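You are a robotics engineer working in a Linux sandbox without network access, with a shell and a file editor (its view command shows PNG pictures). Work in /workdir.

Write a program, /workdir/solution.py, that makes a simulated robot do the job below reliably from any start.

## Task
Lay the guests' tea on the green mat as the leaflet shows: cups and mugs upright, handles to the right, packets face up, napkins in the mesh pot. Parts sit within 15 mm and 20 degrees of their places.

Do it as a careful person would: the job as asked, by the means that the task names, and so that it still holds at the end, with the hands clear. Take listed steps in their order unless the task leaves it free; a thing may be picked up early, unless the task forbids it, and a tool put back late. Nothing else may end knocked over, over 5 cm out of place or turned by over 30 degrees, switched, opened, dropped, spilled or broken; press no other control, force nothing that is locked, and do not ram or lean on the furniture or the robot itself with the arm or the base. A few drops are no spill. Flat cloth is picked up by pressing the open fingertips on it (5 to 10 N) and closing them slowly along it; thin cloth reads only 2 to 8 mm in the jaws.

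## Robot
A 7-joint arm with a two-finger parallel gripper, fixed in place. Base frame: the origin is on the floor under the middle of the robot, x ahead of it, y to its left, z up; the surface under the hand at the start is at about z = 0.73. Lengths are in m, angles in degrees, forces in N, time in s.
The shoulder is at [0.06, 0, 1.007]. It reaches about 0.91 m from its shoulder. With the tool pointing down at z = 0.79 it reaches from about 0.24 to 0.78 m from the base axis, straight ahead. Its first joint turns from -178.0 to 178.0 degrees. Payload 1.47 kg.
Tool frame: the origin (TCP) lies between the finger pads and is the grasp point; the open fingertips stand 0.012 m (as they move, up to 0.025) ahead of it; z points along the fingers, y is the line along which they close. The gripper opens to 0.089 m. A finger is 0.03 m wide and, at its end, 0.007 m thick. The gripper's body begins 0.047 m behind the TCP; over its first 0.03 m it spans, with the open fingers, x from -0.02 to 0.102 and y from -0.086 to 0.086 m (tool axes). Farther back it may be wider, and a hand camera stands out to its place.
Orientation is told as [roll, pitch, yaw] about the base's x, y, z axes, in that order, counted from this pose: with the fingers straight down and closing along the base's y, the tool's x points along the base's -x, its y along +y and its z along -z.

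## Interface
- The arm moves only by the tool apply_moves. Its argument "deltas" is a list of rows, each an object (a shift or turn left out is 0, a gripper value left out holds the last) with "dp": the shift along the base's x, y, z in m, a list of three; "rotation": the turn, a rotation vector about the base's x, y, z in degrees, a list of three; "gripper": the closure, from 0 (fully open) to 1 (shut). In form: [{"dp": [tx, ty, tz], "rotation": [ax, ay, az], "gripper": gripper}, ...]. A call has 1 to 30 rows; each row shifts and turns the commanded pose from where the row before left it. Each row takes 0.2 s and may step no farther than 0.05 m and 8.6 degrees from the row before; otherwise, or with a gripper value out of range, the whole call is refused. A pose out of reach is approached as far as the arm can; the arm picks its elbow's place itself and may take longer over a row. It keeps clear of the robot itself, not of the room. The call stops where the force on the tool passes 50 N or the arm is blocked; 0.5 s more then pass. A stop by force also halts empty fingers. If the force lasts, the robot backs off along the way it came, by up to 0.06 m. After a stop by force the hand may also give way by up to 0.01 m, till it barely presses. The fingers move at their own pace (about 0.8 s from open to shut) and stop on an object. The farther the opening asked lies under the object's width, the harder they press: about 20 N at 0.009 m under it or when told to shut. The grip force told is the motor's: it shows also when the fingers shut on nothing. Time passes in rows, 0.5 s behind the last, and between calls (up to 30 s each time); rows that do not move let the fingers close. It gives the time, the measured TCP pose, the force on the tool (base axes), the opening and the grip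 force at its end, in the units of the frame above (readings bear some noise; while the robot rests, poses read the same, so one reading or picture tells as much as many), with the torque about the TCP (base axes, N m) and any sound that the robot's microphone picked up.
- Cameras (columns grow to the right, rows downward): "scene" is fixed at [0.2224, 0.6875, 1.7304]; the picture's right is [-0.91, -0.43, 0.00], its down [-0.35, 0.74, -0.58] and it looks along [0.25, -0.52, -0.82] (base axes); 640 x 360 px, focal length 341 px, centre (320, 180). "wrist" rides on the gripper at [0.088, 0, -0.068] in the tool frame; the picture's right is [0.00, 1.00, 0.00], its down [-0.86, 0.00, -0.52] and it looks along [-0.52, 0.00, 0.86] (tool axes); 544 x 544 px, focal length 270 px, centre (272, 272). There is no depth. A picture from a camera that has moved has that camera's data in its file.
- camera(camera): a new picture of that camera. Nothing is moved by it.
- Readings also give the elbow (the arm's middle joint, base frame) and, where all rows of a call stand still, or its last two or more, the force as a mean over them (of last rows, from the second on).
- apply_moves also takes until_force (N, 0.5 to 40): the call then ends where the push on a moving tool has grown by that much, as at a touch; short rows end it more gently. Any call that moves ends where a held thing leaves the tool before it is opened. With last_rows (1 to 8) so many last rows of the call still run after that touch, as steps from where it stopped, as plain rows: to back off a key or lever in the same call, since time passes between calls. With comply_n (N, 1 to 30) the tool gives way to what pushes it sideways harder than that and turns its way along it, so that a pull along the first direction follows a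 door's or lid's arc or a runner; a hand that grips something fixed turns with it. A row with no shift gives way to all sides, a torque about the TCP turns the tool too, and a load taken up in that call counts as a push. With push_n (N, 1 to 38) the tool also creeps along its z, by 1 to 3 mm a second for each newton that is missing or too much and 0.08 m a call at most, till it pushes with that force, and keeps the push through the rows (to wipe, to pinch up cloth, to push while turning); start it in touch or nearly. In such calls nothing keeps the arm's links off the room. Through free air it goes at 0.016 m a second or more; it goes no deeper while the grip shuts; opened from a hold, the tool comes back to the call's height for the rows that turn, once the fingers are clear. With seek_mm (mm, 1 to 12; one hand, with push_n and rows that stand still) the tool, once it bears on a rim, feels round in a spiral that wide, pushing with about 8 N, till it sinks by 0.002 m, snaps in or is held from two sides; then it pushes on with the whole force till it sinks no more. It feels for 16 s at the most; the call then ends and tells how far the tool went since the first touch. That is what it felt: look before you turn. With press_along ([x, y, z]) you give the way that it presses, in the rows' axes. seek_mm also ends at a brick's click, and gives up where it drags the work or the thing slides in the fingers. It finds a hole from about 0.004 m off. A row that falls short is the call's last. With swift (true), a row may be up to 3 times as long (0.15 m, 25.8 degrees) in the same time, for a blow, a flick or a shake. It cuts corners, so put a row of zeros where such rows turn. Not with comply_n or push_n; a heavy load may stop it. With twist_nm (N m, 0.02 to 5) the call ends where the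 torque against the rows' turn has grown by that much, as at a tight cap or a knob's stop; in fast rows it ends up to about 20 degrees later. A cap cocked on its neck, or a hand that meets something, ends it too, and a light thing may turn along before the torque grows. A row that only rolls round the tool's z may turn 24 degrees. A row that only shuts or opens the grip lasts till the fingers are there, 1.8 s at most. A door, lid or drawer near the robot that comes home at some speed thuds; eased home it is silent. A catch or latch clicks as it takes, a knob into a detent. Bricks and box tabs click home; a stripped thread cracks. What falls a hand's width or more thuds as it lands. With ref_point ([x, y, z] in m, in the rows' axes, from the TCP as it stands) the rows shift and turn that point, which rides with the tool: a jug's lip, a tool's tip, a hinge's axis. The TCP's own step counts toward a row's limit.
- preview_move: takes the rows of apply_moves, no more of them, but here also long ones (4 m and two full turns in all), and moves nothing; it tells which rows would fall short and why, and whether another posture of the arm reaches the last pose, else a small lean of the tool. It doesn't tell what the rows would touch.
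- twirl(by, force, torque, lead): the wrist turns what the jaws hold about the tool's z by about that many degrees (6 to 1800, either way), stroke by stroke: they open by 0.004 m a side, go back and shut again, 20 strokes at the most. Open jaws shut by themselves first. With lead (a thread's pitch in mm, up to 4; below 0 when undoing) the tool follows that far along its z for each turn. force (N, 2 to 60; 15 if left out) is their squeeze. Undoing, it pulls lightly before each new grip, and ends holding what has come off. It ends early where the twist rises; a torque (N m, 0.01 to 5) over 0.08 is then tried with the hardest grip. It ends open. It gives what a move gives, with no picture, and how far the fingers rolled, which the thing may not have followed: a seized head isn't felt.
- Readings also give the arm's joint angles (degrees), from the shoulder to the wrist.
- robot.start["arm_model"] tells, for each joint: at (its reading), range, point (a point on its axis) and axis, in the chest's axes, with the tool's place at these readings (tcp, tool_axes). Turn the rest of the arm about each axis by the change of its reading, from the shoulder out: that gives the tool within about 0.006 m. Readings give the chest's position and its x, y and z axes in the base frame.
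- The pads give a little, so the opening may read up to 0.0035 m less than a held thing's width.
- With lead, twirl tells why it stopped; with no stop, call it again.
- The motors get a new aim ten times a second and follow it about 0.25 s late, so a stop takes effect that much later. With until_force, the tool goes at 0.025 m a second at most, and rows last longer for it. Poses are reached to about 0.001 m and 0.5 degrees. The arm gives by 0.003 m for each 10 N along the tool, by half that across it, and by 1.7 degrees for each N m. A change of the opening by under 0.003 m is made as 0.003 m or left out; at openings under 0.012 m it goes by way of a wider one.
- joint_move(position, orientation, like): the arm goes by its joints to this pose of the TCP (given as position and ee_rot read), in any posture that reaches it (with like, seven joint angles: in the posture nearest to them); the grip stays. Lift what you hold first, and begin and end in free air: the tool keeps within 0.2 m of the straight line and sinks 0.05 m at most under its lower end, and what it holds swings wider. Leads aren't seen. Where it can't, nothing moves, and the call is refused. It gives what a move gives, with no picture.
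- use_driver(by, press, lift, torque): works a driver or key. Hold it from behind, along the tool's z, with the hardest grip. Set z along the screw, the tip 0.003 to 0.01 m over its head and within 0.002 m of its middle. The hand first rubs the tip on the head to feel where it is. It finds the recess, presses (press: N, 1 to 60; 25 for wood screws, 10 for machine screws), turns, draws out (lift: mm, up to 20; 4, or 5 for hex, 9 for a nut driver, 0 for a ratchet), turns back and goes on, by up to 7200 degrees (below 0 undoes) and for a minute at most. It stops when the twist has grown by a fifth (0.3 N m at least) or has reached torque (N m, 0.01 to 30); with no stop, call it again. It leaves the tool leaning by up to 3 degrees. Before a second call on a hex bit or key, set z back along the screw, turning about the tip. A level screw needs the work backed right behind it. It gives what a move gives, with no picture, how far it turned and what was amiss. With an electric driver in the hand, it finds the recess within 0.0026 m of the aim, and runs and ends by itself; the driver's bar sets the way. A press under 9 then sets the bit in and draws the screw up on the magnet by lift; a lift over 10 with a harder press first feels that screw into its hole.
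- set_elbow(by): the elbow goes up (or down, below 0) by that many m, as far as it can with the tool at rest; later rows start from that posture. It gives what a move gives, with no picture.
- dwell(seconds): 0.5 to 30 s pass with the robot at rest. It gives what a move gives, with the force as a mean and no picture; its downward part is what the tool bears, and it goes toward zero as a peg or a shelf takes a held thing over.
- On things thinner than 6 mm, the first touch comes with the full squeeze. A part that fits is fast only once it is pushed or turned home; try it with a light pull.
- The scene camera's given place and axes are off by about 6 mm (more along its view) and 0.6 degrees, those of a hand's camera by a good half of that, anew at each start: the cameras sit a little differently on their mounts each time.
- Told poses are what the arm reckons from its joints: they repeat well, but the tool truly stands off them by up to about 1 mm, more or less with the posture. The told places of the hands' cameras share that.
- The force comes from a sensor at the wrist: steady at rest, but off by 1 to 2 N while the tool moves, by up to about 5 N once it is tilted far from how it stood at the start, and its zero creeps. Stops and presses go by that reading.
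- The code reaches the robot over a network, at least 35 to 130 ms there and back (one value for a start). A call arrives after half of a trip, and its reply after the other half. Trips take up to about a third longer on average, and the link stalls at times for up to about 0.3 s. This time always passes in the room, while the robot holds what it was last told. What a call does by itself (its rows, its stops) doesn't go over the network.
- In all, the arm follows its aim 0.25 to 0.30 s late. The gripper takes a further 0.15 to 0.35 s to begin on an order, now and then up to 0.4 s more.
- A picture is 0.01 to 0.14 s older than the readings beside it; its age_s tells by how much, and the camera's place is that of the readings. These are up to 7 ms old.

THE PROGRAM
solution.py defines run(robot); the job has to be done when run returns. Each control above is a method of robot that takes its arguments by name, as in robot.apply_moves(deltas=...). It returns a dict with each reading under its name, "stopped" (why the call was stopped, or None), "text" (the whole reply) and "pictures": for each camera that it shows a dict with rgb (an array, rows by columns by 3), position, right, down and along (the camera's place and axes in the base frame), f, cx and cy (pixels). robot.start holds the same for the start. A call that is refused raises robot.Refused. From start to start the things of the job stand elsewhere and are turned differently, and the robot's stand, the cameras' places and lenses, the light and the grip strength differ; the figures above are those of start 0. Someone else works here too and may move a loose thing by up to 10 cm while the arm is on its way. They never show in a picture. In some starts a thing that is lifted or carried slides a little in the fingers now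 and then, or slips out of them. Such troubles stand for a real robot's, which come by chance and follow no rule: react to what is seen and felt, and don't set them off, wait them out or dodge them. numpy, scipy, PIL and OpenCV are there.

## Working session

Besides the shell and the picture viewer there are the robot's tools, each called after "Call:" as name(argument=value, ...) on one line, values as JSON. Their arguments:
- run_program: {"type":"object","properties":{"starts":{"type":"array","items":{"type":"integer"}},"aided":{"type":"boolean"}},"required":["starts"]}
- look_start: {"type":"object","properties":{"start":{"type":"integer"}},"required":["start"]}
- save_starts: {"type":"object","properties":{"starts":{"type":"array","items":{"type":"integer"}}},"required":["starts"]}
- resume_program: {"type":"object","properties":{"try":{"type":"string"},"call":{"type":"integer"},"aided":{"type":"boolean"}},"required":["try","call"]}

Start 0 reads:
t: 0.0
position: [0.4209, -0.3282, 1.0287]
ee_rot: [0.0, 0.0, 0.0]
wrist_force: [0.0, 0.0, 0.0]
moment: [0.0, 0.0, 0.0]
grip_width: 0.0887
grasp_force: 0.0
joint angles: [-39.8, 1.8, -2.5, 104.7, 0.1, 73.6, 137.6]
elbow: [0.1061, -0.041, 1.298]
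chest position: [-0.0001, -0.0001, 1.007]
chest axes: [[1.0, 0.0, 0.0], [0.0, 1.0, 0.0], [0.0, 0.0, 1.0]]
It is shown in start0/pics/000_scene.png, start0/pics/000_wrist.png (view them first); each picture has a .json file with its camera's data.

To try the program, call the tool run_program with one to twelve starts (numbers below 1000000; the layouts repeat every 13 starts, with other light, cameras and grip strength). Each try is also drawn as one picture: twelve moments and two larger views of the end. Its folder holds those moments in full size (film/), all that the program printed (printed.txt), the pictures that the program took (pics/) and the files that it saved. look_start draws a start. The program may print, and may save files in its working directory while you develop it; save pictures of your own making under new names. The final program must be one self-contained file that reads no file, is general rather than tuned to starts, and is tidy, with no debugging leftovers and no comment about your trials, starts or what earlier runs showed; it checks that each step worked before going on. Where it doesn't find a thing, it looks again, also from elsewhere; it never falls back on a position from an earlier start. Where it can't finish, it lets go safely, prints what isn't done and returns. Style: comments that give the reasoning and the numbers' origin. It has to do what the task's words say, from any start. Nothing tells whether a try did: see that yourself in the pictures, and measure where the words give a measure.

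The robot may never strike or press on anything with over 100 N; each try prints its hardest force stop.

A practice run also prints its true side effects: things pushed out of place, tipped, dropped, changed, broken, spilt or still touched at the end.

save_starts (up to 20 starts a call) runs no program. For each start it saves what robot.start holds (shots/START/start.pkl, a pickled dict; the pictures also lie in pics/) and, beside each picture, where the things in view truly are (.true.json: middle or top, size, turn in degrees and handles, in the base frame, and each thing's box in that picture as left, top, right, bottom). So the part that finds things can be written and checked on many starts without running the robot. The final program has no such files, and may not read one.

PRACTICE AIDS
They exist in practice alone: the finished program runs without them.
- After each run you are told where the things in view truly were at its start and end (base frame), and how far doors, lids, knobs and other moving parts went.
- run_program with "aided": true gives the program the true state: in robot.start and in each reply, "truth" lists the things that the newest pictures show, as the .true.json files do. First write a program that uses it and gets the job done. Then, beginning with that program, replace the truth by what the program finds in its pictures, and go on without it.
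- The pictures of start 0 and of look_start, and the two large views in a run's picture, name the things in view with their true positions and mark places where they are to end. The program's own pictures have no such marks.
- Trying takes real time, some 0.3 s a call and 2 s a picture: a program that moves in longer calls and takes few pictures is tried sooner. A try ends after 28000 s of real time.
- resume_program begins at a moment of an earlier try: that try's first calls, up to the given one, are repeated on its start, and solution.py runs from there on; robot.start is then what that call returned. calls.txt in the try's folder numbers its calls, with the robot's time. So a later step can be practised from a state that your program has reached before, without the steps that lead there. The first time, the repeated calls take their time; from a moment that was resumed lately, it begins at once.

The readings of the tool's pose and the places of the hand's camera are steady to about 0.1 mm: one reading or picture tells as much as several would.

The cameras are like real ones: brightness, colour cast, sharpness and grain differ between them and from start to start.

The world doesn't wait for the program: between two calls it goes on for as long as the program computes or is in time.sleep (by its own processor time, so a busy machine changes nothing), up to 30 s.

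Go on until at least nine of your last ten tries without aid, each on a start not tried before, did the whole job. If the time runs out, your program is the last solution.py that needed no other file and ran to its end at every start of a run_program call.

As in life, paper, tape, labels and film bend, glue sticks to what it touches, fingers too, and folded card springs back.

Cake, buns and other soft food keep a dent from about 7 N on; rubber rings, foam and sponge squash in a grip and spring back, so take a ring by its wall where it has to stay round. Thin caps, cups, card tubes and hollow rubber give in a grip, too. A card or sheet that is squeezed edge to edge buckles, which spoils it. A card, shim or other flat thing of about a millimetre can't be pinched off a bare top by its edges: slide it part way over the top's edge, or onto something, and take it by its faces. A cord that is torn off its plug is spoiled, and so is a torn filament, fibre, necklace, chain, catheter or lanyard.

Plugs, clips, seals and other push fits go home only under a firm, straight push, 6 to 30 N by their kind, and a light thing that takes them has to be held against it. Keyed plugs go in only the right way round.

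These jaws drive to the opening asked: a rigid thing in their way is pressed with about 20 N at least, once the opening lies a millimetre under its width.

```bash
cd /workdir; ls -laR . | head -50; cat start0/pics/*.json; nproc; free -g; python3 -V; python3 -c "import cv2, scipy, numpy; print(cv2.__version__, scipy.__version__, numpy.__version__)"; pip list 2>/dev/null
```

```text
.:
total 16
drwxr-xr-x  4 agent agent 4096 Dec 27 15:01 .
drwxr-xr-x 22 root  root  4096 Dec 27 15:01 ..
drwxr-xr-x  2 agent agent 4096 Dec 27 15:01 pics
drwxr-xr-x  3 agent agent 4096 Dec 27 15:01 start0

./pics:
total 8
drwxr-xr-x 2 agent agent 4096 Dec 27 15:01 .
drwxr-xr-x 4 agent agent 4096 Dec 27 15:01 ..

./start0:
total 12
drwxr-xr-x 3 agent agent 4096 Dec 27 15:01 .
drwxr-xr-x 4 agent agent 4096 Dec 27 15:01 ..
drwxr-xr-x 2 agent agent 4096 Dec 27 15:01 pics

./start0/pics:
total 824
drwxr-xr-x 2 agent agent   4096 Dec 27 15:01 .
drwxr-xr-x 3 agent agent   4096 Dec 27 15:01 ..
-rw-r--r-- 1 agent agent    199 Jan  1  1970 000_scene.json
-rw-r--r-- 1 agent agent 376478 Jan  1  1970 000_scene.png
-rw-r--r-- 1 agent agent    197 Jan  1  1970 000_wrist.json
-rw-r--r-- 1 agent agent 448167 Jan  1  1970 000_wrist.png
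{"position": [0.2224, 0.6875, 1.7304], "right": [-0.9052, -0.4251, 0.0], "down": [-0.3465, 0.7378, -0.5793], "along": [0.2462, -0.5244, -0.8151], "f": 341.4, "cx": 320.0, "cy": 180.0, "age_s": 0.027}{"position": [0.3324, -0.3282, 1.0974], "right": [-0.0026, 1.0, -0.0003], "down": [0.8564, 0.0024, 0.5164], "along": [0.5164, 0.0011, -0.8564], "f": 270.5, "cx": 272.0, "cy": 272.0, "age_s": 0.026}2
               total        used        free      shared  buff/cache   available
Mem:               3           0           3           0           0           3
Swap:              0           0           0
Python 3.13.15
4.12.0 1.16.1 2.3.5
```

View /workdir/start0/pics/000_scene.png

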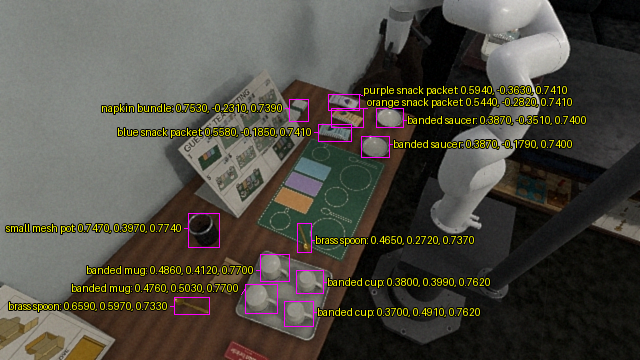

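View /workdir/start0/pics/000_wrist.png

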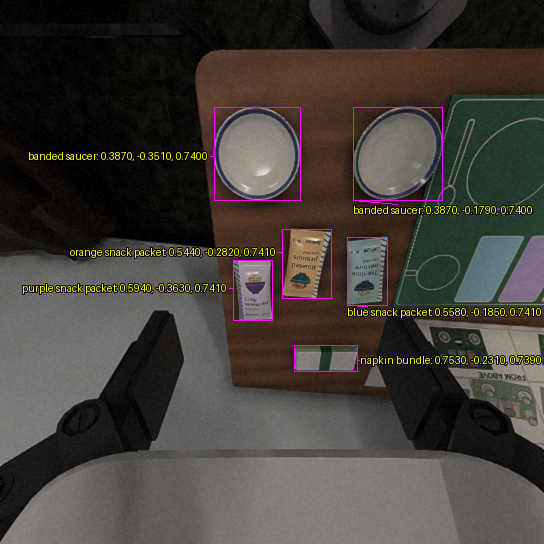

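Call:
save_starts(starts=[0,1,2,3,4,5,6,7,8,9,10,11,12])

```text
shots/0: start.pkl, pics/000_scene.true.json, pics/000_wrist.true.json
shots/1: start.pkl, pics/000_scene.true.json, pics/000_wrist.true.json
shots/2: start.pkl, pics/000_scene.true.json, pics/000_wrist.true.json
shots/3: start.pkl, pics/000_scene.true.json, pics/000_wrist.true.json
shots/4: start.pkl, pics/000_scene.true.json, pics/000_wrist.true.json
shots/5: start.pkl, pics/000_scene.true.json, pics/000_wrist.true.json
shots/6: start.pkl, pics/000_scene.true.json, pics/000_wrist.true.json
shots/7: start.pkl, pics/000_scene.true.json, pics/000_wrist.true.json
shots/8: start.pkl, pics/000_scene.true.json, pics/000_wrist.true.json
shots/9: start.pkl, pics/000_scene.true.json, pics/000_wrist.true.json
shots/10: start.pkl, pics/000_scene.true.json, pics/000_wrist.true.json
shots/11: start.pkl, pics/000_scene.true.json, pics/000_wrist.true.json
shots/12: start.pkl, pics/000_scene.true.json, pics/000_wrist.true.json
```

Call:
look_start(start=1)

```text
t: 0.0
position: [0.4295, 0.0535, 1.0658]
ee_rot: [0.0, 0.0, -0.1]
wrist_force: [0.0, 0.0, 0.0]
moment: [0.0, 0.0, 0.0]
grip_width: 0.0887
grasp_force: 0.0
joint angles: [83.2, -42.9, -52.2, 118.9, -32.5, 90.6, -140.5]
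elbow: [0.0799, -0.18, 1.2438]
chest position: [0.0, -0.0001, 1.0071]
chest axes: [[1.0, -0.0004, 0.0], [0.0004, 1.0, 0.0], [0.0, 0.0, 1.0]]
pictures: runs/002_start1/pics/000_scene.png, runs/002_start1/pics/000_wrist.png
```

```bash
cd /workdir; ls -R shots/0 runs; cat shots/0/pics/000_scene.true.json; echo; cat shots/0/pics/000_wrist.true.json; python3 -c "
import pickle
s=pickle.load(open('shots/0/start.pkl','rb'))
for k,v in s.items():
    if k=='pictures':
        for c,p in v.items(): print(c,{a:(b if a!='rgb' else b.shape) for a,b in p.items()})
    else: print(k,repr(v))
"
```

```text
runs:
002_start1

runs/002_start1:
pics

runs/002_start1/pics:
000_scene.json
000_scene.png
000_wrist.json
000_wrist.png

shots/0:
pics
start.pkl

shots/0/pics:
000_scene.json
000_scene.png
000_scene.true.json
000_wrist.json
000_wrist.png
000_wrist.true.json
{"time_s": 0.0, "things": [{"name": "banded saucer", "centre": [0.387, -0.179, 0.74], "size": [0.106, 0.103, 0.019], "yaw": -131.0, "tilt": 0, "foot_top_z": [0.73, 0.749], "box": [361, 136, 389, 157]}, {"name": "banded cup", "centre": [0.37, 0.491, 0.762], "size": [0.08, 0.058, 0.055], "yaw": -168.0, "tilt": 180, "foot_top_z": [0.734, 0.789], "box": [284, 301, 313, 326]}, {"name": "banded mug", "centre": [0.476, 0.503, 0.77], "size": [0.084, 0.058, 0.072], "yaw": -168.0, "tilt": 180, "foot_top_z": [0.734, 0.806], "box": [245, 284, 277, 313]}, {"name": "brass spoon", "centre": [0.465, 0.272, 0.737], "size": [0.108, 0.021, 0.006], "yaw": 135.0, "tilt": 0, "foot_top_z": [0.734, 0.74], "box": [297, 223, 311, 252]}, {"name": "banded saucer", "centre": [0.387, -0.351, 0.74], "size": [0.106, 0.103, 0.019], "yaw": -64.0, "tilt": 0, "foot_top_z": [0.73, 0.749], "box": [376, 108, 403, 127]}, {"name": "banded cup", "centre": [0.38, 0.399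, 0.762], "size": [0.08, 0.058, 0.055], "yaw": -177.0, "tilt": 180, "foot_top_z": [0.734, 0.789], "box": [296, 270, 323, 293]}, {"name": "banded mug", "centre": [0.486, 0.412, 0.77], "size": [0.084, 0.058, 0.072], "yaw": -177.0, "tilt": 180, "foot_top_z": [0.734, 0.806], "box": [260, 254, 289, 281]}, {"name": "brass spoon", "centre": [0.659, 0.597, 0.733], "size": [0.108, 0.021, 0.006], "yaw": 6.0, "tilt": 0, "foot_top_z": [0.73, 0.736], "box": [174, 297, 209, 314]}, {"name": "orange snack packet", "centre": [0.544, -0.282, 0.741], "size": [0.058, 0.118, 0.022], "yaw": -96.0, "tilt": 0, "foot_top_z": [0.73, 0.752], "box": [331, 108, 363, 127]}, {"name": "purple snack packet", "centre": [0.594, -0.363, 0.741], "size": [0.058, 0.118, 0.022], "yaw": 91.0, "tilt": 0, "foot_top_z": [0.73, 0.752], "box": [328, 94, 359, 110]}, {"name": "blue snack packet", "centre": [0.558, -0.185, 0.741], "size": [0.058, 0.118, 0.022], "yaw": -82.0, "tilt": 0, "foot_top_z": [0.73, 0.752], "box": [318, 124, 351, 141]}, {"name": "small mesh pot", "centre": [0.747, 0.397, 0.774], "size": [0.072, 0.072, 0.088], "yaw": 27.0, "tilt": 0, "foot_top_z": [0.73, 0.818], "box": [188, 213, 219, 247]}, {"name": "napkin bundle", "centre": [0.753, -0.231, 0.739], "size": [0.052, 0.018, 0.116], "yaw": 0.0, "tilt": 90, "foot_top_z": [0.73, 0.748], "box": [289, 99, 308, 121]}]}
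{"time_s": 0.0, "things": [{"name": "banded saucer", "centre": [0.387, -0.179, 0.74], "size": [0.106, 0.103, 0.019], "yaw": -131.0, "tilt": 0, "foot_top_z": [0.73, 0.749], "box": [353, 107, 442, 200]}, {"name": "banded cup", "centre": [0.37, 0.491, 0.762], "size": [0.08, 0.058, 0.055], "yaw": -168.0, "tilt": 180, "foot_top_z": [0.734, 0.789]}, {"name": "banded mug", "centre": [0.476, 0.503, 0.77], "size": [0.084, 0.058, 0.072], "yaw": -168.0, "tilt": 180, "foot_top_z": [0.734, 0.806]}, {"name": "brass spoon", "centre": [0.465, 0.272, 0.737], "size": [0.108, 0.021, 0.006], "yaw": 135.0, "tilt": 0, "foot_top_z": [0.734, 0.74]}, {"name": "banded saucer", "centre": [0.387, -0.351, 0.74], "size": [0.106, 0.103, 0.019], "yaw": -64.0, "tilt": 0, "foot_top_z": [0.73, 0.749], "box": [214, 107, 300, 200]}, {"name": "banded cup", "centre": [0.38, 0.399, 0.762], "size": [0.08, 0.058, 0.055], "yaw": -177.0, "tilt": 180, "foot_top_z": [0.734, 0.789]}, {"name": "banded mug", "centre": [0.486, 0.412, 0.77], "size": [0.084, 0.058, 0.072], "yaw": -177.0, "tilt": 180, "foot_top_z": [0.734, 0.806]}, {"name": "brass spoon", "centre": [0.659, 0.597, 0.733], "size": [0.108, 0.021, 0.006], "yaw": 6.0, "tilt": 0, "foot_top_z": [0.73, 0.736]}, {"name": "orange snack packet", "centre": [0.544, -0.282, 0.741], "size": [0.058, 0.118, 0.022], "yaw": -96.0, "tilt": 0, "foot_top_z": [0.73, 0.752], "box": [282, 229, 331, 298]}, {"name": "purple snack packet", "centre": [0.594, -0.363, 0.741], "size": [0.058, 0.118, 0.022], "yaw": 91.0, "tilt": 0, "foot_top_z": [0.73, 0.752], "box": [233, 260, 272, 320]}, {"name": "blue snack packet", "centre": [0.558, -0.185, 0.741], "size": [0.058, 0.118, 0.022], "yaw": -82.0, "tilt": 0, "foot_top_z": [0.73, 0.752], "box": [347, 237, 387, 305]}, {"name": "small mesh pot",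 "centre": [0.747, 0.397, 0.774], "size": [0.072, 0.072, 0.088], "yaw": 27.0, "tilt": 0, "foot_top_z": [0.73, 0.818]}, {"name": "napkin bundle", "centre": [0.753, -0.231, 0.739], "size": [0.052, 0.018, 0.116], "yaw": 0.0, "tilt": 90, "foot_top_z": [0.73, 0.748], "box": [294, 345, 357, 371]}]}stopped None
text 't: 0.0\nposition: [0.4209, -0.3282, 1.0287]\nee_rot: [0.0, 0.0, 0.0]\nwrist_force: [0.0, 0.0, 0.0]\nmoment: [0.0, 0.0, 0.0]\ngrip_width: 0.0887\ngrasp_force: 0.0\njoint angles: [-39.8, 1.8, -2.5, 104.7, 0.1, 73.6, 137.6]\nelbow: [0.1061, -0.041, 1.298]\nchest position: [-0.0001, -0.0001, 1.007]\nchest axes: [[1.0, 0.0, 0.0], [0.0, 1.0, 0.0], [0.0, 0.0, 1.0]]'
t 0.0
position [0.4209, -0.3282, 1.0287]
ee_rot [0.0, 0.0, 0.0]
wrist_force [0.0, 0.0, 0.0]
moment [0.0, 0.0, 0.0]
grip_width 0.0887
grasp_force 0.0
joint angles [-39.8, 1.8, -2.5, 104.7, 0.1, 73.6, 137.6]
elbow [0.1061, -0.041, 1.298]
chest position [-0.0001, -0.0001, 1.007]
chest axes [[1.0, 0.0, 0.0], [0.0, 1.0, 0.0], [0.0, 0.0, 1.0]]
scene {'position': array([0.2224, 0.6875, 1.7304]), 'right': array([-0.9052, -0.4251,  0.    ]), 'down': array([-0.3465,  0.7378, -0.5793]), 'along': array([ 0.2462, -0.5244, -0.8151]), 'f': 341.4, 'cx': 320.0, 'cy': 180.0, 'age_s': 0.027, 'rgb': (360, 640, 3)}
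wrist {'position': array([ 0.3324, -0.3282,  1.0974]), 'right': array([-2.6e-03,  1.0e+00, -3.0e-04]), 'down': array([0.8564, 0.0024, 0.5164]), 'along': array([ 0.5164,  0.0011, -0.8564]), 'f': 270.5, 'cx': 272.0, 'cy': 272.0, 'age_s': 0.026, 'rgb': (544, 544, 3)}
arm_model {'at': [-39.81, 1.78, -2.54, 104.67, 0.09, 73.56, 137.6], 'range': [[-175.0, 175.0], [-116.0, 118.0], [-175.0, 175.0], [-3.0, 181.0], [-175.0, 175.0], [-95.0, 178.0], [-175.0, 175.0]], 'point': [[0.06, 0.0, 0.0], [0.06, 0.0, 0.0], [0.067, -0.0058, 0.2929], [0.1058, -0.0412, 0.2912], [0.3647, -0.2773, 0.2686], [0.3647, -0.2773, 0.2686], [0.4209, -0.3285, 0.1716]], 'axis': [[0.0, 0.0, 1.0], [0.6402, 0.7682, 0.0], [0.0238, -0.0199, 0.9995], [0.6736, 0.7391, -0.0014], [0.7085, -0.6464, -0.2832], [0.674, 0.7388, 0.0001], [-0.0001, 0.0002, -1.0]], 'slides': [False, False, False, False, False, False, False], 'tcp': [0.4209, -0.3284, 0.0218], 'tool_axes': [[-1.0, -0.0004, 0.0001], [-0.0004, 1.0, 0.0002], [-0.0001, 0.0002, -1.0]]}
```

View /workdir/runs/002_start1/pics/000_scene.png

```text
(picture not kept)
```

View /workdir/runs/002_start1/pics/000_wrist.png

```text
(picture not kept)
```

```bash
cd /workdir; mkdir -p view; cat > mont.py <<'E'
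import pickle,numpy as np,cv2,json
from PIL import Image
S=[pickle.load(open(f'shots/{i}/start.pkl','rb')) for i in range(13)]
def grid(ims,c):
    while len(ims)%c: ims.append(np.zeros_like(ims[0]))
    return np.vstack([np.hstack(ims[i:i+c]) for i in range(0,len(ims),c)])
for n,(a,b) in enumerate([(0,6),(6,13)]):
    Image.fromarray(grid([s['pictures']['scene']['rgb'] for s in S[a:b]],2)).save(f'view/sc{n}.png')
    Image.fromarray(grid([s['pictures']['wrist']['rgb'] for s in S[a:b]],3)).save(f'view/wr{n}.png')
for i in range(13):
    s=S[i]
    print(i,s['position'],s['ee_rot'],s['joint angles'],s['chest position'],s['pictures']['scene']['position'],s['pictures']['scene']['f'],s['pictures']['wrist']['f'],s['pictures']['wrist']['position'])
    for t in json.load(open(f'shots/{i}/pics/000_scene.true.json'))['things']:
        print('   ',t['name'],t['centre'],t['size'],t['yaw'],t['tilt'],t['foot_top_z'],{k:v for k,v in t.items() if k not in('name','centre','size','yaw','tilt','foot_top_z','box')})
E
python3 mont.py
```

```text
0 [0.4209, -0.3282, 1.0287] [0.0, 0.0, 0.0] [-39.8, 1.8, -2.5, 104.7, 0.1, 73.6, 137.6] [-0.0001, -0.0001, 1.007] [0.2224 0.6875 1.7304] 341.4 270.5 [ 0.3324 -0.3282  1.0974]
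    banded saucer [0.387, -0.179, 0.74] [0.106, 0.103, 0.019] -131.0 0 [0.73, 0.749] {}
    banded cup [0.37, 0.491, 0.762] [0.08, 0.058, 0.055] -168.0 180 [0.734, 0.789] {}
    banded mug [0.476, 0.503, 0.77] [0.084, 0.058, 0.072] -168.0 180 [0.734, 0.806] {}
    brass spoon [0.465, 0.272, 0.737] [0.108, 0.021, 0.006] 135.0 0 [0.734, 0.74] {}
    banded saucer [0.387, -0.351, 0.74] [0.106, 0.103, 0.019] -64.0 0 [0.73, 0.749] {}
    banded cup [0.38, 0.399, 0.762] [0.08, 0.058, 0.055] -177.0 180 [0.734, 0.789] {}
    banded mug [0.486, 0.412, 0.77] [0.084, 0.058, 0.072] -177.0 180 [0.734, 0.806] {}
    brass spoon [0.659, 0.597, 0.733] [0.108, 0.021, 0.006] 6.0 0 [0.73, 0.736] {}
    orange snack packet [0.544, -0.282, 0.741] [0.058, 0.118, 0.022] -96.0 0 [0.73, 0.752] {}
    purple snack packet [0.594, -0.363, 0.741] [0.058, 0.118, 0.022] 91.0 0 [0.73, 0.752] {}
    blue snack packet [0.558, -0.185, 0.741] [0.058, 0.118, 0.022] -82.0 0 [0.73, 0.752] {}
    small mesh pot [0.747, 0.397, 0.774] [0.072, 0.072, 0.088] 27.0 0 [0.73, 0.818] {}
    napkin bundle [0.753, -0.231, 0.739] [0.052, 0.018, 0.116] 0.0 90 [0.73, 0.748] {}
1 [0.4295, 0.0535, 1.0658] [0.0, 0.0, -0.1] [83.2, -42.9, -52.2, 118.9, -32.5, 90.6, -140.5] [0.0, -0.0001, 1.0071] [0.1908 1.0073 1.7511] 494.5 270.5 [0.3429 0.0544 1.1355]
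    banded saucer [0.327, -0.25, 0.74] [0.106, 0.103, 0.019] 180.0 0 [0.73, 0.749] {}
    banded cup [0.308, 0.443, 0.762] [0.08, 0.058, 0.055] -172.0 180 [0.734, 0.789] {}
    banded mug [0.415, 0.446, 0.77] [0.084, 0.058, 0.072] -172.0 180 [0.734, 0.806] {}
    brass spoon [0.784, 0.28, 0.733] [0.108, 0.021, 0.006] 166.0 0 [0.73, 0.736] {}
    banded saucer [0.32, -0.4, 0.74] [0.106, 0.103, 0.019] 152.0 0 [0.73, 0.749] {}
    banded cup [0.311, 0.351, 0.762] [0.08, 0.058, 0.055] 179.0 180 [0.734, 0.789] {}
    banded mug [0.418, 0.354, 0.77] [0.084, 0.058, 0.072] 179.0 180 [0.734, 0.806] {}
    brass spoon [0.39, 0.183, 0.737] [0.108, 0.021, 0.006] 85.0 0 [0.734, 0.74] {}
    orange snack packet [0.492, -0.308, 0.741] [0.058, 0.118, 0.022] -88.0 0 [0.73, 0.752] {}
    purple snack packet [0.491, -0.41, 0.741] [0.058, 0.118, 0.022] -90.0 0 [0.73, 0.752] {}
    blue snack packet [0.504, -0.223, 0.741] [0.058, 0.118, 0.022] -89.0 0 [0.73, 0.752] {}
    small mesh pot [0.579, 0.309, 0.774] [0.072, 0.072, 0.088] 166.0 0 [0.73, 0.818] {}
    napkin bundle [0.628, -0.34, 0.739] [0.052, 0.018, 0.116] -13.0 90 [0.73, 0.748] {}
    green tea mat [0.427, 0.035, 0.732] [0.42, 0.31, 0.004] -90.0 0 [0.73, 0.734] {}
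    tea setting leaflet [0.736, 0.016, 0.863] [0.42, 0.193, 0.265] -98.0 0 [0.73, 0.995] {}
2 [0.4361, -0.2277, 1.0462] [0.0, 0.0, -0.1] [-39.0, -7.8, 7.3, 112.4, 1.0, 75.4, 148.0] [0.0002, 0.0, 1.0072] [-0.0192 -0.7097  1.428 ] 369.0 270.5 [ 0.3492 -0.2279  1.1153]
    banded saucer [0.324, -0.21, 0.74] [0.106, 0.103, 0.019] 168.0 0 [0.73, 0.749] {}
    banded cup [0.316, 0.457, 0.762] [0.08, 0.058, 0.055] -174.0 180 [0.734, 0.789] {}
    banded mug [0.423, 0.457, 0.77] [0.084, 0.058, 0.072] -174.0 180 [0.734, 0.806] {}
    brass spoon [0.528, 0.197, 0.737] [0.108, 0.021, 0.006] 160.0 0 [0.734, 0.74] {}
    banded saucer [0.326, -0.366, 0.74] [0.106, 0.103, 0.019] 60.0 0 [0.73, 0.749] {}
    banded cup [0.316, 0.365, 0.762] [0.08, 0.058, 0.055] 177.0 180 [0.734, 0.789] {}
    banded mug [0.423, 0.365, 0.77] [0.084, 0.058, 0.072] 177.0 180 [0.734, 0.806] {}
    orange snack packet [0.477, -0.267, 0.741] [0.058, 0.118, 0.022] -90.0 0 [0.73, 0.752] {}
    purple snack packet [0.502, -0.355, 0.741] [0.058, 0.118, 0.022] -100.0 0 [0.73, 0.752] {}
    blue snack packet [0.504, -0.175, 0.741] [0.058, 0.118, 0.022] -87.0 0 [0.73, 0.752] {}
    small mesh pot [0.559, 0.371, 0.774] [0.072, 0.072, 0.088] 173.0 0 [0.73, 0.818] {}
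    napkin bundle [0.694, -0.246, 0.739] [0.052, 0.018, 0.116] 32.0 90 [0.73, 0.748] {}
    green tea mat [0.427, 0.085, 0.732] [0.42, 0.31, 0.004] -90.0 0 [0.73, 0.734] {}
3 [0.4581, -0.0684, 1.0016] [0.0, 0.0, 0.0] [-96.6, -49.9, 64.2, 122.2, 43.6, 86.5, 133.0] [-0.0001, -0.0, 1.007] [ 0.0533 -0.8255  1.3913] 354.4 270.5 [ 0.3711 -0.069   1.0711]
    banded saucer [0.345, -0.268, 0.74] [0.106, 0.103, 0.019] -121.0 0 [0.73, 0.749] {}
    banded cup [0.32, 0.4, 0.762] [0.08, 0.058, 0.055] -169.0 180 [0.734, 0.789] {}
    banded mug [0.427, 0.408, 0.77] [0.084, 0.058, 0.072] -169.0 180 [0.734, 0.806] {}
    brass spoon [0.666, 0.346, 0.733] [0.108, 0.021, 0.006] -115.0 0 [0.73, 0.736] {}
    banded saucer [0.314, -0.433, 0.74] [0.106, 0.103, 0.019] 41.0 0 [0.73, 0.749] {}
    banded cup [0.327, 0.308, 0.762] [0.08, 0.058, 0.055] -178.0 180 [0.734, 0.789] {}
    banded mug [0.434, 0.317, 0.77] [0.084, 0.058, 0.072] -178.0 180 [0.734, 0.806] {}
    brass spoon [0.499, 0.116, 0.737] [0.108, 0.021, 0.006] -126.0 0 [0.734, 0.74] {}
    orange snack packet [0.506, -0.366, 0.741] [0.058, 0.118, 0.022] -88.0 0 [0.73, 0.752] {}
    purple snack packet [0.483, -0.451, 0.741] [0.058, 0.118, 0.022] -84.0 0 [0.73, 0.752] {}
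    blue snack packet [0.499, -0.289, 0.741] [0.058, 0.118, 0.022] -89.0 0 [0.73, 0.752] {}
    small mesh pot [0.573, 0.278, 0.774] [0.072, 0.072, 0.088] -176.0 0 [0.73, 0.818] {}
    napkin bundle [0.662, -0.337, 0.739] [0.052, 0.018, 0.116] -26.0 90 [0.73, 0.748] {}
    green tea mat [0.427, -0.015, 0.732] [0.42, 0.31, 0.004] -90.0 0 [0.73, 0.734] {}
    tea setting leaflet [0.702, 0.003, 0.863] [0.42, 0.193, 0.265] -90.0 0 [0.73, 0.995] {}
4 [0.4881, 0.0166, 1.0697] [0.0, 0.0, 0.0] [87.9, -35.4, -64.4, 108.8, -31.5, 88.6, -150.8] [-0.0, 0.0002, 1.0072] [-0.0793  0.718   1.4203] 379.1 270.5 [0.4011 0.0168 1.1392]
    banded saucer [0.34, -0.147, 0.74] [0.106, 0.103, 0.019] 180.0 0 [0.73, 0.749] {}
    banded cup [0.317, 0.515, 0.762] [0.08, 0.058, 0.055] -172.0 180 [0.734, 0.789] {}
    banded mug [0.424, 0.518, 0.77] [0.084, 0.058, 0.072] -172.0 180 [0.734, 0.806] {}
    brass spoon [0.475, 0.236, 0.737] [0.108, 0.021, 0.006] -160.0 0 [0.734, 0.74] {}
    banded saucer [0.346, -0.291, 0.74] [0.106, 0.103, 0.019] -128.0 0 [0.73, 0.749] {}
    banded cup [0.32, 0.423, 0.762] [0.08, 0.058, 0.055] 179.0 180 [0.734, 0.789] {}
    banded mug [0.427, 0.426, 0.77] [0.084, 0.058, 0.072] 179.0 180 [0.734, 0.806] {}
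    brass spoon [0.397, 0.307, 0.737] [0.108, 0.021, 0.006] 178.0 0 [0.734, 0.74] {}
    orange snack packet [0.507, -0.209, 0.741] [0.058, 0.118, 0.022] -92.0 0 [0.73, 0.752] {}
    purple snack packet [0.522, -0.315, 0.741] [0.058, 0.118, 0.022] -90.0 0 [0.73, 0.752] {}
    blue snack packet [0.504, -0.123, 0.741] [0.058, 0.118, 0.022] -89.0 0 [0.73, 0.752] {}
    small mesh pot [0.766, 0.422, 0.774] [0.072, 0.072, 0.088] 92.0 0 [0.73, 0.818] {}
    napkin bundle [0.722, -0.177, 0.739] [0.052, 0.018, 0.116] 27.0 90 [0.73, 0.748] {}
    tea setting leaflet [0.719, 0.125, 0.863] [0.42, 0.193, 0.265] -93.0 0 [0.73, 0.995] {}
    green tea mat [0.427, 0.135, 0.732] [0.42, 0.31, 0.004] -90.0 0 [0.73, 0.734] {}
5 [0.4406, 0.1423, 1.0257] [0.2, -0.1, -0.1] [94.5, -33.5, -59.2, 120.3, -28.8, 79.6, -134.3] [-0.0, 0.0, 1.007] [0.2483 0.7013 1.6561] 378.0 270.5 [0.3535 0.1429 1.0953]
    banded saucer [0.328, -0.231, 0.74] [0.106, 0.103, 0.019] -111.0 0 [0.73, 0.749] {}
    banded cup [0.326, 0.446, 0.762] [0.08, 0.058, 0.055] 178.0 180 [0.734, 0.789] {}
    banded mug [0.432, 0.43, 0.77] [0.084, 0.058, 0.072] 178.0 180 [0.734, 0.806] {}
    brass spoon [0.76, 0.398, 0.733] [0.108, 0.021, 0.006] -108.0 0 [0.73, 0.736] {}
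    banded saucer [0.31, -0.386, 0.74] [0.106, 0.103, 0.019] -180.0 0 [0.73, 0.749] {}
    banded cup [0.313, 0.354, 0.762] [0.08, 0.058, 0.055] 169.0 180 [0.734, 0.789] {}
    banded mug [0.419, 0.339, 0.77] [0.084, 0.058, 0.072] 169.0 180 [0.734, 0.806] {}
    brass spoon [0.554, 0.223, 0.737] [0.108, 0.021, 0.006] -150.0 0 [0.734, 0.74] {}
    orange snack packet [0.485, -0.306, 0.741] [0.058, 0.118, 0.022] -86.0 0 [0.73, 0.752] {}
    purple snack packet [0.49, -0.407, 0.741] [0.058, 0.118, 0.022] -96.0 0 [0.73, 0.752] {}
    blue snack packet [0.504, -0.223, 0.741] [0.058, 0.118, 0.022] -89.0 0 [0.73, 0.752] {}
    small mesh pot [0.573, 0.319, 0.774] [0.072, 0.072, 0.088] -178.0 0 [0.73, 0.818] {}
    napkin bundle [0.679, -0.321, 0.739] [0.052, 0.018, 0.116] -24.0 90 [0.73, 0.748] {}
    green tea mat [0.427, 0.035, 0.732] [0.42, 0.31, 0.004] -90.0 0 [0.73, 0.734] {}
    tea setting leaflet [0.737, 0.013, 0.863] [0.42, 0.193, 0.265] -96.0 0 [0.73, 0.995] {}
    cup tray [0.377, 0.392, 0.738] [0.2, 0.23, 0.016] -98.0 0 [0.73, 0.746] {}
6 [0.459, -0.0602, 1.0062] [0.0, 0.0, 0.0] [-95.1, -49.3, 63.7, 121.7, 42.9, 86.8, 134.7] [-0.0003, 0.0, 1.007] [0.039  0.7706 1.5138] 426.6 270.5 [ 0.3722 -0.0609  1.0757]
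    banded saucer [0.438, -0.217, 0.74] [0.106, 0.103, 0.019] -180.0 0 [0.73, 0.749] {}
    banded cup [0.404, 0.462, 0.762] [0.08, 0.058, 0.055] -174.0 180 [0.734, 0.789] {}
    banded mug [0.511, 0.462, 0.77] [0.084, 0.058, 0.072] -174.0 180 [0.734, 0.806] {}
    brass spoon [0.448, 0.567, 0.733] [0.108, 0.021, 0.006] -173.0 0 [0.73, 0.736] {}
    banded saucer [0.445, -0.36, 0.74] [0.106, 0.103, 0.019] 101.0 0 [0.73, 0.749] {}
    banded cup [0.404, 0.369, 0.762] [0.08, 0.058, 0.055] 177.0 180 [0.734, 0.789] {}
    banded mug [0.512, 0.37, 0.77] [0.084, 0.058, 0.072] 177.0 180 [0.734, 0.806] {}
    brass spoon [0.862, 0.335, 0.733] [0.108, 0.021, 0.006] -124.0 0 [0.73, 0.736] {}
    orange snack packet [0.61, -0.261, 0.741] [0.058, 0.118, 0.022] -80.0 0 [0.73, 0.752] {}
    purple snack packet [0.589, -0.362, 0.741] [0.058, 0.118, 0.022] -85.0 0 [0.73, 0.752] {}
    blue snack packet [0.599, -0.173, 0.741] [0.058, 0.118, 0.022] -89.0 0 [0.73, 0.752] {}
    small mesh pot [0.69, 0.375, 0.774] [0.072, 0.072, 0.088] -171.0 0 [0.73, 0.818] {}
    napkin bundle [0.767, -0.249, 0.739] [0.052, 0.018, 0.116] 11.0 90 [0.73, 0.748] {}
    green tea mat [0.527, 0.085, 0.732] [0.42, 0.31, 0.004] -90.0 0 [0.73, 0.734] {}
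    tea setting leaflet [0.807, 0.044, 0.863] [0.42, 0.193, 0.265] -89.0 0 [0.73, 0.995] {}
7 [0.4567, 0.1295, 1.0493] [0.0, 0.0, 0.0] [94.4, -31.1, -60.5, 114.8, -27.0, 82.7, -138.4] [-0.0001, 0.0, 1.0069] [0.0435 0.7919 1.4941] 377.9 270.5 [0.3697 0.1293 1.1187]
    banded saucer [0.348, -0.269, 0.74] [0.106, 0.103, 0.019] 65.0 0 [0.73, 0.749] {}
    banded cup [0.328, 0.454, 0.762] [0.08, 0.058, 0.055] -174.0 180 [0.734, 0.789] {}
    banded mug [0.435, 0.454, 0.77] [0.084, 0.058, 0.072] -174.0 180 [0.734, 0.806] {}
    brass spoon [0.551, 0.362, 0.744] [0.108, 0.021, 0.006] -83.0 0 [0.741, 0.747] {}
    banded saucer [0.384, -0.421, 0.74] [0.106, 0.103, 0.019] 73.0 0 [0.73, 0.749] {}
    banded cup [0.328, 0.362, 0.762] [0.08, 0.058, 0.055] 177.0 180 [0.734, 0.789] {}
    banded mug [0.435, 0.362, 0.77] [0.084, 0.058, 0.072] 177.0 180 [0.734, 0.806] {}
    brass spoon [0.597, 0.518, 0.733] [0.108, 0.021, 0.006] -39.0 0 [0.73, 0.736] {}
    orange snack packet [0.492, -0.308, 0.741] [0.058, 0.118, 0.022] -88.0 0 [0.73, 0.752] {}
    purple snack packet [0.611, -0.413, 0.741] [0.058, 0.118, 0.022] -90.0 0 [0.73, 0.752] {}
    blue snack packet [0.51, -0.223, 0.741] [0.058, 0.118, 0.022] -88.0 0 [0.73, 0.752] {}
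    small mesh pot [0.716, 0.319, 0.774] [0.072, 0.072, 0.088] -17.0 0 [0.73, 0.818] {}
    napkin bundle [0.723, -0.279, 0.739] [0.052, 0.018, 0.116] -28.0 90 [0.73, 0.748] {}
    green tea mat [0.427, 0.035, 0.732] [0.42, 0.31, 0.004] -90.0 0 [0.73, 0.734] {}
    tea setting leaflet [0.727, 0.026, 0.863] [0.42, 0.193, 0.265] -92.0 0 [0.73, 0.995] {}
    spoon rest [0.572, 0.363, 0.735] [0.092, 0.074, 0.011] -83.0 0 [0.73, 0.741] {}
8 [0.4596, 0.0539, 1.0441] [0.0, 0.0, -0.1] [90.3, -42.6, -60.3, 117.0, -36.0, 88.0, -140.3] [0.0002, 0.0001, 1.007] [-0.1696  0.9632  1.6716] 494.5 270.5 [0.373  0.0533 1.1134]
    banded saucer [0.359, -0.165, 0.74] [0.106, 0.103, 0.019] 178.0 0 [0.73, 0.749] {}
    banded cup [0.377, 0.474, 0.762] [0.08, 0.058, 0.055] 180.0 180 [0.734, 0.789] {}
    banded mug [0.484, 0.463, 0.77] [0.084, 0.058, 0.072] 180.0 180 [0.734, 0.806] {}
    brass spoon [0.618, 0.397, 0.744] [0.108, 0.021, 0.006] -83.0 0 [0.741, 0.747] {}
    banded saucer [0.379, -0.323, 0.74] [0.106, 0.103, 0.019] -63.0 0 [0.73, 0.749] {}
    banded cup [0.367, 0.383, 0.762] [0.08, 0.058, 0.055] 171.0 180 [0.734, 0.789] {}
    banded mug [0.474, 0.372, 0.77] [0.084, 0.058, 0.072] 171.0 180 [0.734, 0.806] {}
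    brass spoon [0.68, 0.456, 0.733] [0.108, 0.021, 0.006] -82.0 0 [0.73, 0.736] {}
    orange snack packet [0.539, -0.261, 0.741] [0.058, 0.118, 0.022] -92.0 0 [0.73, 0.752] {}
    purple snack packet [0.574, -0.362, 0.741] [0.058, 0.118, 0.022] -86.0 0 [0.73, 0.752] {}
    blue snack packet [0.541, -0.183, 0.741] [0.058, 0.118, 0.022] -89.0 0 [0.73, 0.752] {}
    small mesh pot [0.749, 0.396, 0.774] [0.072, 0.072, 0.088] 77.0 0 [0.73, 0.818] {}
    napkin bundle [0.707, -0.237, 0.739] [0.052, 0.018, 0.116] -24.0 90 [0.73, 0.748] {}
    green tea mat [0.477, 0.085, 0.732] [0.42, 0.31, 0.004] -90.0 0 [0.73, 0.734] {}
    tea setting leaflet [0.781, 0.062, 0.863] [0.42, 0.193, 0.265] -94.0 0 [0.73, 0.995] {}
9 [0.383, 0.1577, 1.0432] [0.0, 0.0, 0.0] [60.0, -26.8, -27.5, 126.8, -12.3, 77.7, -142.2] [-0.0002, 0.0, 1.0069] [ 0.7344 -0.7695  1.5697] 494.5 270.5 [0.2962 0.1573 1.1129]
    banded saucer [0.488, 0.082, 0.74] [0.106, 0.103, 0.019] 143.0 0 [0.73, 0.749] {}
    banded cup [-0.034, 0.57, 0.762] [0.08, 0.058, 0.055] -135.0 180 [0.734, 0.789] {}
    banded mug [0.049, 0.637, 0.77] [0.084, 0.058, 0.072] -135.0 180 [0.734, 0.806] {}
    banded saucer [0.595, -0.028, 0.74] [0.106, 0.103, 0.019] -139.0 0 [0.73, 0.749] {}
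    banded cup [0.023, 0.498, 0.762] [0.08, 0.058, 0.055] -144.0 180 [0.734, 0.789] {}
    banded mug [0.107, 0.565, 0.77] [0.084, 0.058, 0.072] -144.0 180 [0.734, 0.806] {}
    brass spoon [0.219, 0.441, 0.737] [0.108, 0.021, 0.006] 38.0 0 [0.734, 0.74] {}
    orange snack packet [0.654, 0.141, 0.741] [0.058, 0.118, 0.022] -41.0 0 [0.73, 0.752] {}
    purple snack packet [0.726, 0.077, 0.741] [0.058, 0.118, 0.022] -44.0 0 [0.73, 0.752] {}
    blue snack packet [0.58, 0.181, 0.741] [0.058, 0.118, 0.022] -43.0 0 [0.73, 0.752] {}
    small mesh pot [0.255, 0.614, 0.774] [0.072, 0.072, 0.088] -139.0 0 [0.73, 0.818] {}
    napkin bundle [0.754, 0.225, 0.739] [0.052, 0.018, 0.116] 43.0 90 [0.73, 0.748] {}
    green tea mat [0.348, 0.327, 0.732] [0.42, 0.31, 0.004] -45.0 0 [0.73, 0.734] {}
10 [0.4815, -0.2093, 1.0127] [0.1, 0.0, -0.1] [-25.3, -1.2, -1.0, 110.8, 0.0, 70.6, 153.7] [0.0, -0.0, 1.007] [-0.0389  0.7723  2.0341] 494.5 270.5 [ 0.395  -0.2088  1.0822]
    banded saucer [0.313, -0.208, 0.74] [0.106, 0.103, 0.019] -81.0 0 [0.73, 0.75] {}
    banded cup [0.313, 0.44, 0.762] [0.08, 0.058, 0.055] -171.0 180 [0.734, 0.789] {}
    banded mug [0.42, 0.445, 0.77] [0.084, 0.058, 0.072] -171.0 180 [0.734, 0.806] {}
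    brass spoon [0.512, 0.162, 0.737] [0.108, 0.021, 0.006] -109.0 0 [0.734, 0.74] {}
    banded saucer [0.341, -0.377, 0.74] [0.106, 0.103, 0.019] 56.0 0 [0.73, 0.749] {}
    banded cup [0.317, 0.348, 0.762] [0.08, 0.058, 0.055] 180.0 180 [0.734, 0.789] {}
    banded mug [0.424, 0.353, 0.77] [0.084, 0.058, 0.072] 180.0 180 [0.734, 0.806] {}
    brass spoon [0.658, 0.506, 0.733] [0.108, 0.021, 0.006] -21.0 0 [0.73, 0.736] {}
    orange snack packet [0.495, -0.311, 0.741] [0.058, 0.118, 0.022] -91.0 0 [0.73, 0.752] {}
    purple snack packet [0.548, -0.413, 0.741] [0.058, 0.118, 0.022] -89.0 0 [0.73, 0.752] {}
    blue snack packet [0.482, -0.23, 0.741] [0.058, 0.118, 0.022] -84.0 0 [0.73, 0.752] {}
    small mesh pot [0.556, 0.31, 0.774] [0.072, 0.072, 0.088] -178.0 0 [0.73, 0.818] {}
    napkin bundle [0.597, -0.267, 0.739] [0.052, 0.018, 0.116] 1.0 90 [0.73, 0.748] {}
    green tea mat [0.427, 0.035, 0.732] [0.42, 0.31, 0.004] -90.0 0 [0.73, 0.734] {}
    tea setting leaflet [0.729, 0.039, 0.863] [0.42, 0.193, 0.265] -93.0 0 [0.73, 0.995] {}
11 [0.3142, -0.2091, 0.9635] [0.0, -0.1, -0.1] [-45.3, -27.6, 5.2, 143.5, 2.7, 64.0, 138.2] [-0.0001, -0.0, 1.007] [0.094  1.0551 1.624 ] 494.5 270.5 [ 0.2279 -0.2095  1.0328]
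    banded saucer [0.309, -0.305, 0.741] [0.106, 0.103, 0.019] 39.0 2 [0.728, 0.753] {}
    banded cup [0.321, 0.318, 0.762] [0.08, 0.058, 0.055] -177.0 180 [0.734, 0.789] {}
    banded mug [0.428, 0.312, 0.77] [0.084, 0.058, 0.072] -177.0 180 [0.734, 0.806] {}
    brass spoon [0.561, 0.414, 0.743] [0.108, 0.021, 0.006] 73.0 13 [0.727, 0.758] {}
    banded saucer [0.34, -0.463, 0.74] [0.106, 0.103, 0.019] 171.0 0 [0.73, 0.749] {}
    banded cup [0.316, 0.226, 0.762] [0.08, 0.058, 0.055] 174.0 180 [0.734, 0.789] {}
    banded mug [0.423, 0.22, 0.77] [0.084, 0.058, 0.072] 174.0 180 [0.734, 0.806] {}
    brass spoon [0.743, 0.285, 0.733] [0.108, 0.021, 0.006] -125.0 0 [0.73, 0.736] {}
    orange snack packet [0.48, -0.406, 0.741] [0.058, 0.118, 0.022] -93.0 0 [0.73, 0.752] {}
    purple snack packet [0.497, -0.503, 0.741] [0.058, 0.118, 0.022] -98.0 0 [0.73, 0.752] {}
    blue snack packet [0.504, -0.323, 0.741] [0.058, 0.118, 0.022] -89.0 0 [0.73, 0.752] {}
    small mesh pot [0.559, 0.225, 0.774] [0.072, 0.072, 0.088] 179.0 0 [0.73, 0.818] {}
    napkin bundle [0.623, -0.404, 0.739] [0.052, 0.018, 0.116] 15.0 90 [0.73, 0.748] {}
    green tea mat [0.427, -0.065, 0.732] [0.42, 0.31, 0.004] -90.0 0 [0.73, 0.734] {}
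12 [0.4466, -0.1209, 1.0338] [-0.1, 0.2, 0.0] [-101.0, -43.7, 61.6, 118.0, 37.3, 87.2, 130.0] [-0.0002, -0.0001, 1.007] [0.0316 0.6711 1.4397] 425.4 270.5 [ 0.3605 -0.1207  1.1034]
    banded saucer [0.321, -0.28, 0.74] [0.106, 0.103, 0.019] 16.0 0 [0.73, 0.749] {}
    banded cup [0.321, 0.397, 0.762] [0.08, 0.058, 0.055] -174.0 180 [0.734, 0.789] {}
    banded mug [0.428, 0.397, 0.77] [0.084, 0.058, 0.072] -174.0 180 [0.734, 0.806] {}
    brass spoon [0.704, 0.266, 0.733] [0.108, 0.021, 0.006] 161.0 0 [0.73, 0.736] {}
    banded saucer [0.309, -0.438, 0.74] [0.106, 0.103, 0.019] 101.0 0 [0.73, 0.749] {}
    banded cup [0.321, 0.304, 0.762] [0.08, 0.058, 0.055] 177.0 180 [0.734, 0.789] {}
    banded mug [0.429, 0.305, 0.77] [0.084, 0.058, 0.072] 177.0 180 [0.734, 0.806] {}
    brass spoon [0.535, 0.129, 0.737] [0.108, 0.021, 0.006] -173.0 0 [0.734, 0.74] {}
    orange snack packet [0.494, -0.365, 0.741] [0.058, 0.118, 0.022] -90.0 0 [0.73, 0.752] {}
    purple snack packet [0.482, -0.456, 0.741] [0.058, 0.118, 0.022] 102.0 0 [0.73, 0.752] {}
    blue snack packet [0.49, -0.257, 0.741] [0.058, 0.118, 0.022] -102.0 0 [0.73, 0.752] {}
    small mesh pot [0.563, 0.267, 0.774] [0.072, 0.072, 0.088] -179.0 0 [0.73, 0.818] {}
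    napkin bundle [0.624, -0.354, 0.739] [0.052, 0.018, 0.116] 9.0 90 [0.73, 0.748] {}
    green tea mat [0.427, -0.015, 0.732] [0.42, 0.31, 0.004] -90.0 0 [0.73, 0.734] {}
    tea setting leaflet [0.743, -0.027, 0.863] [0.42, 0.193, 0.265] -96.0 0 [0.73, 0.995] {}
```

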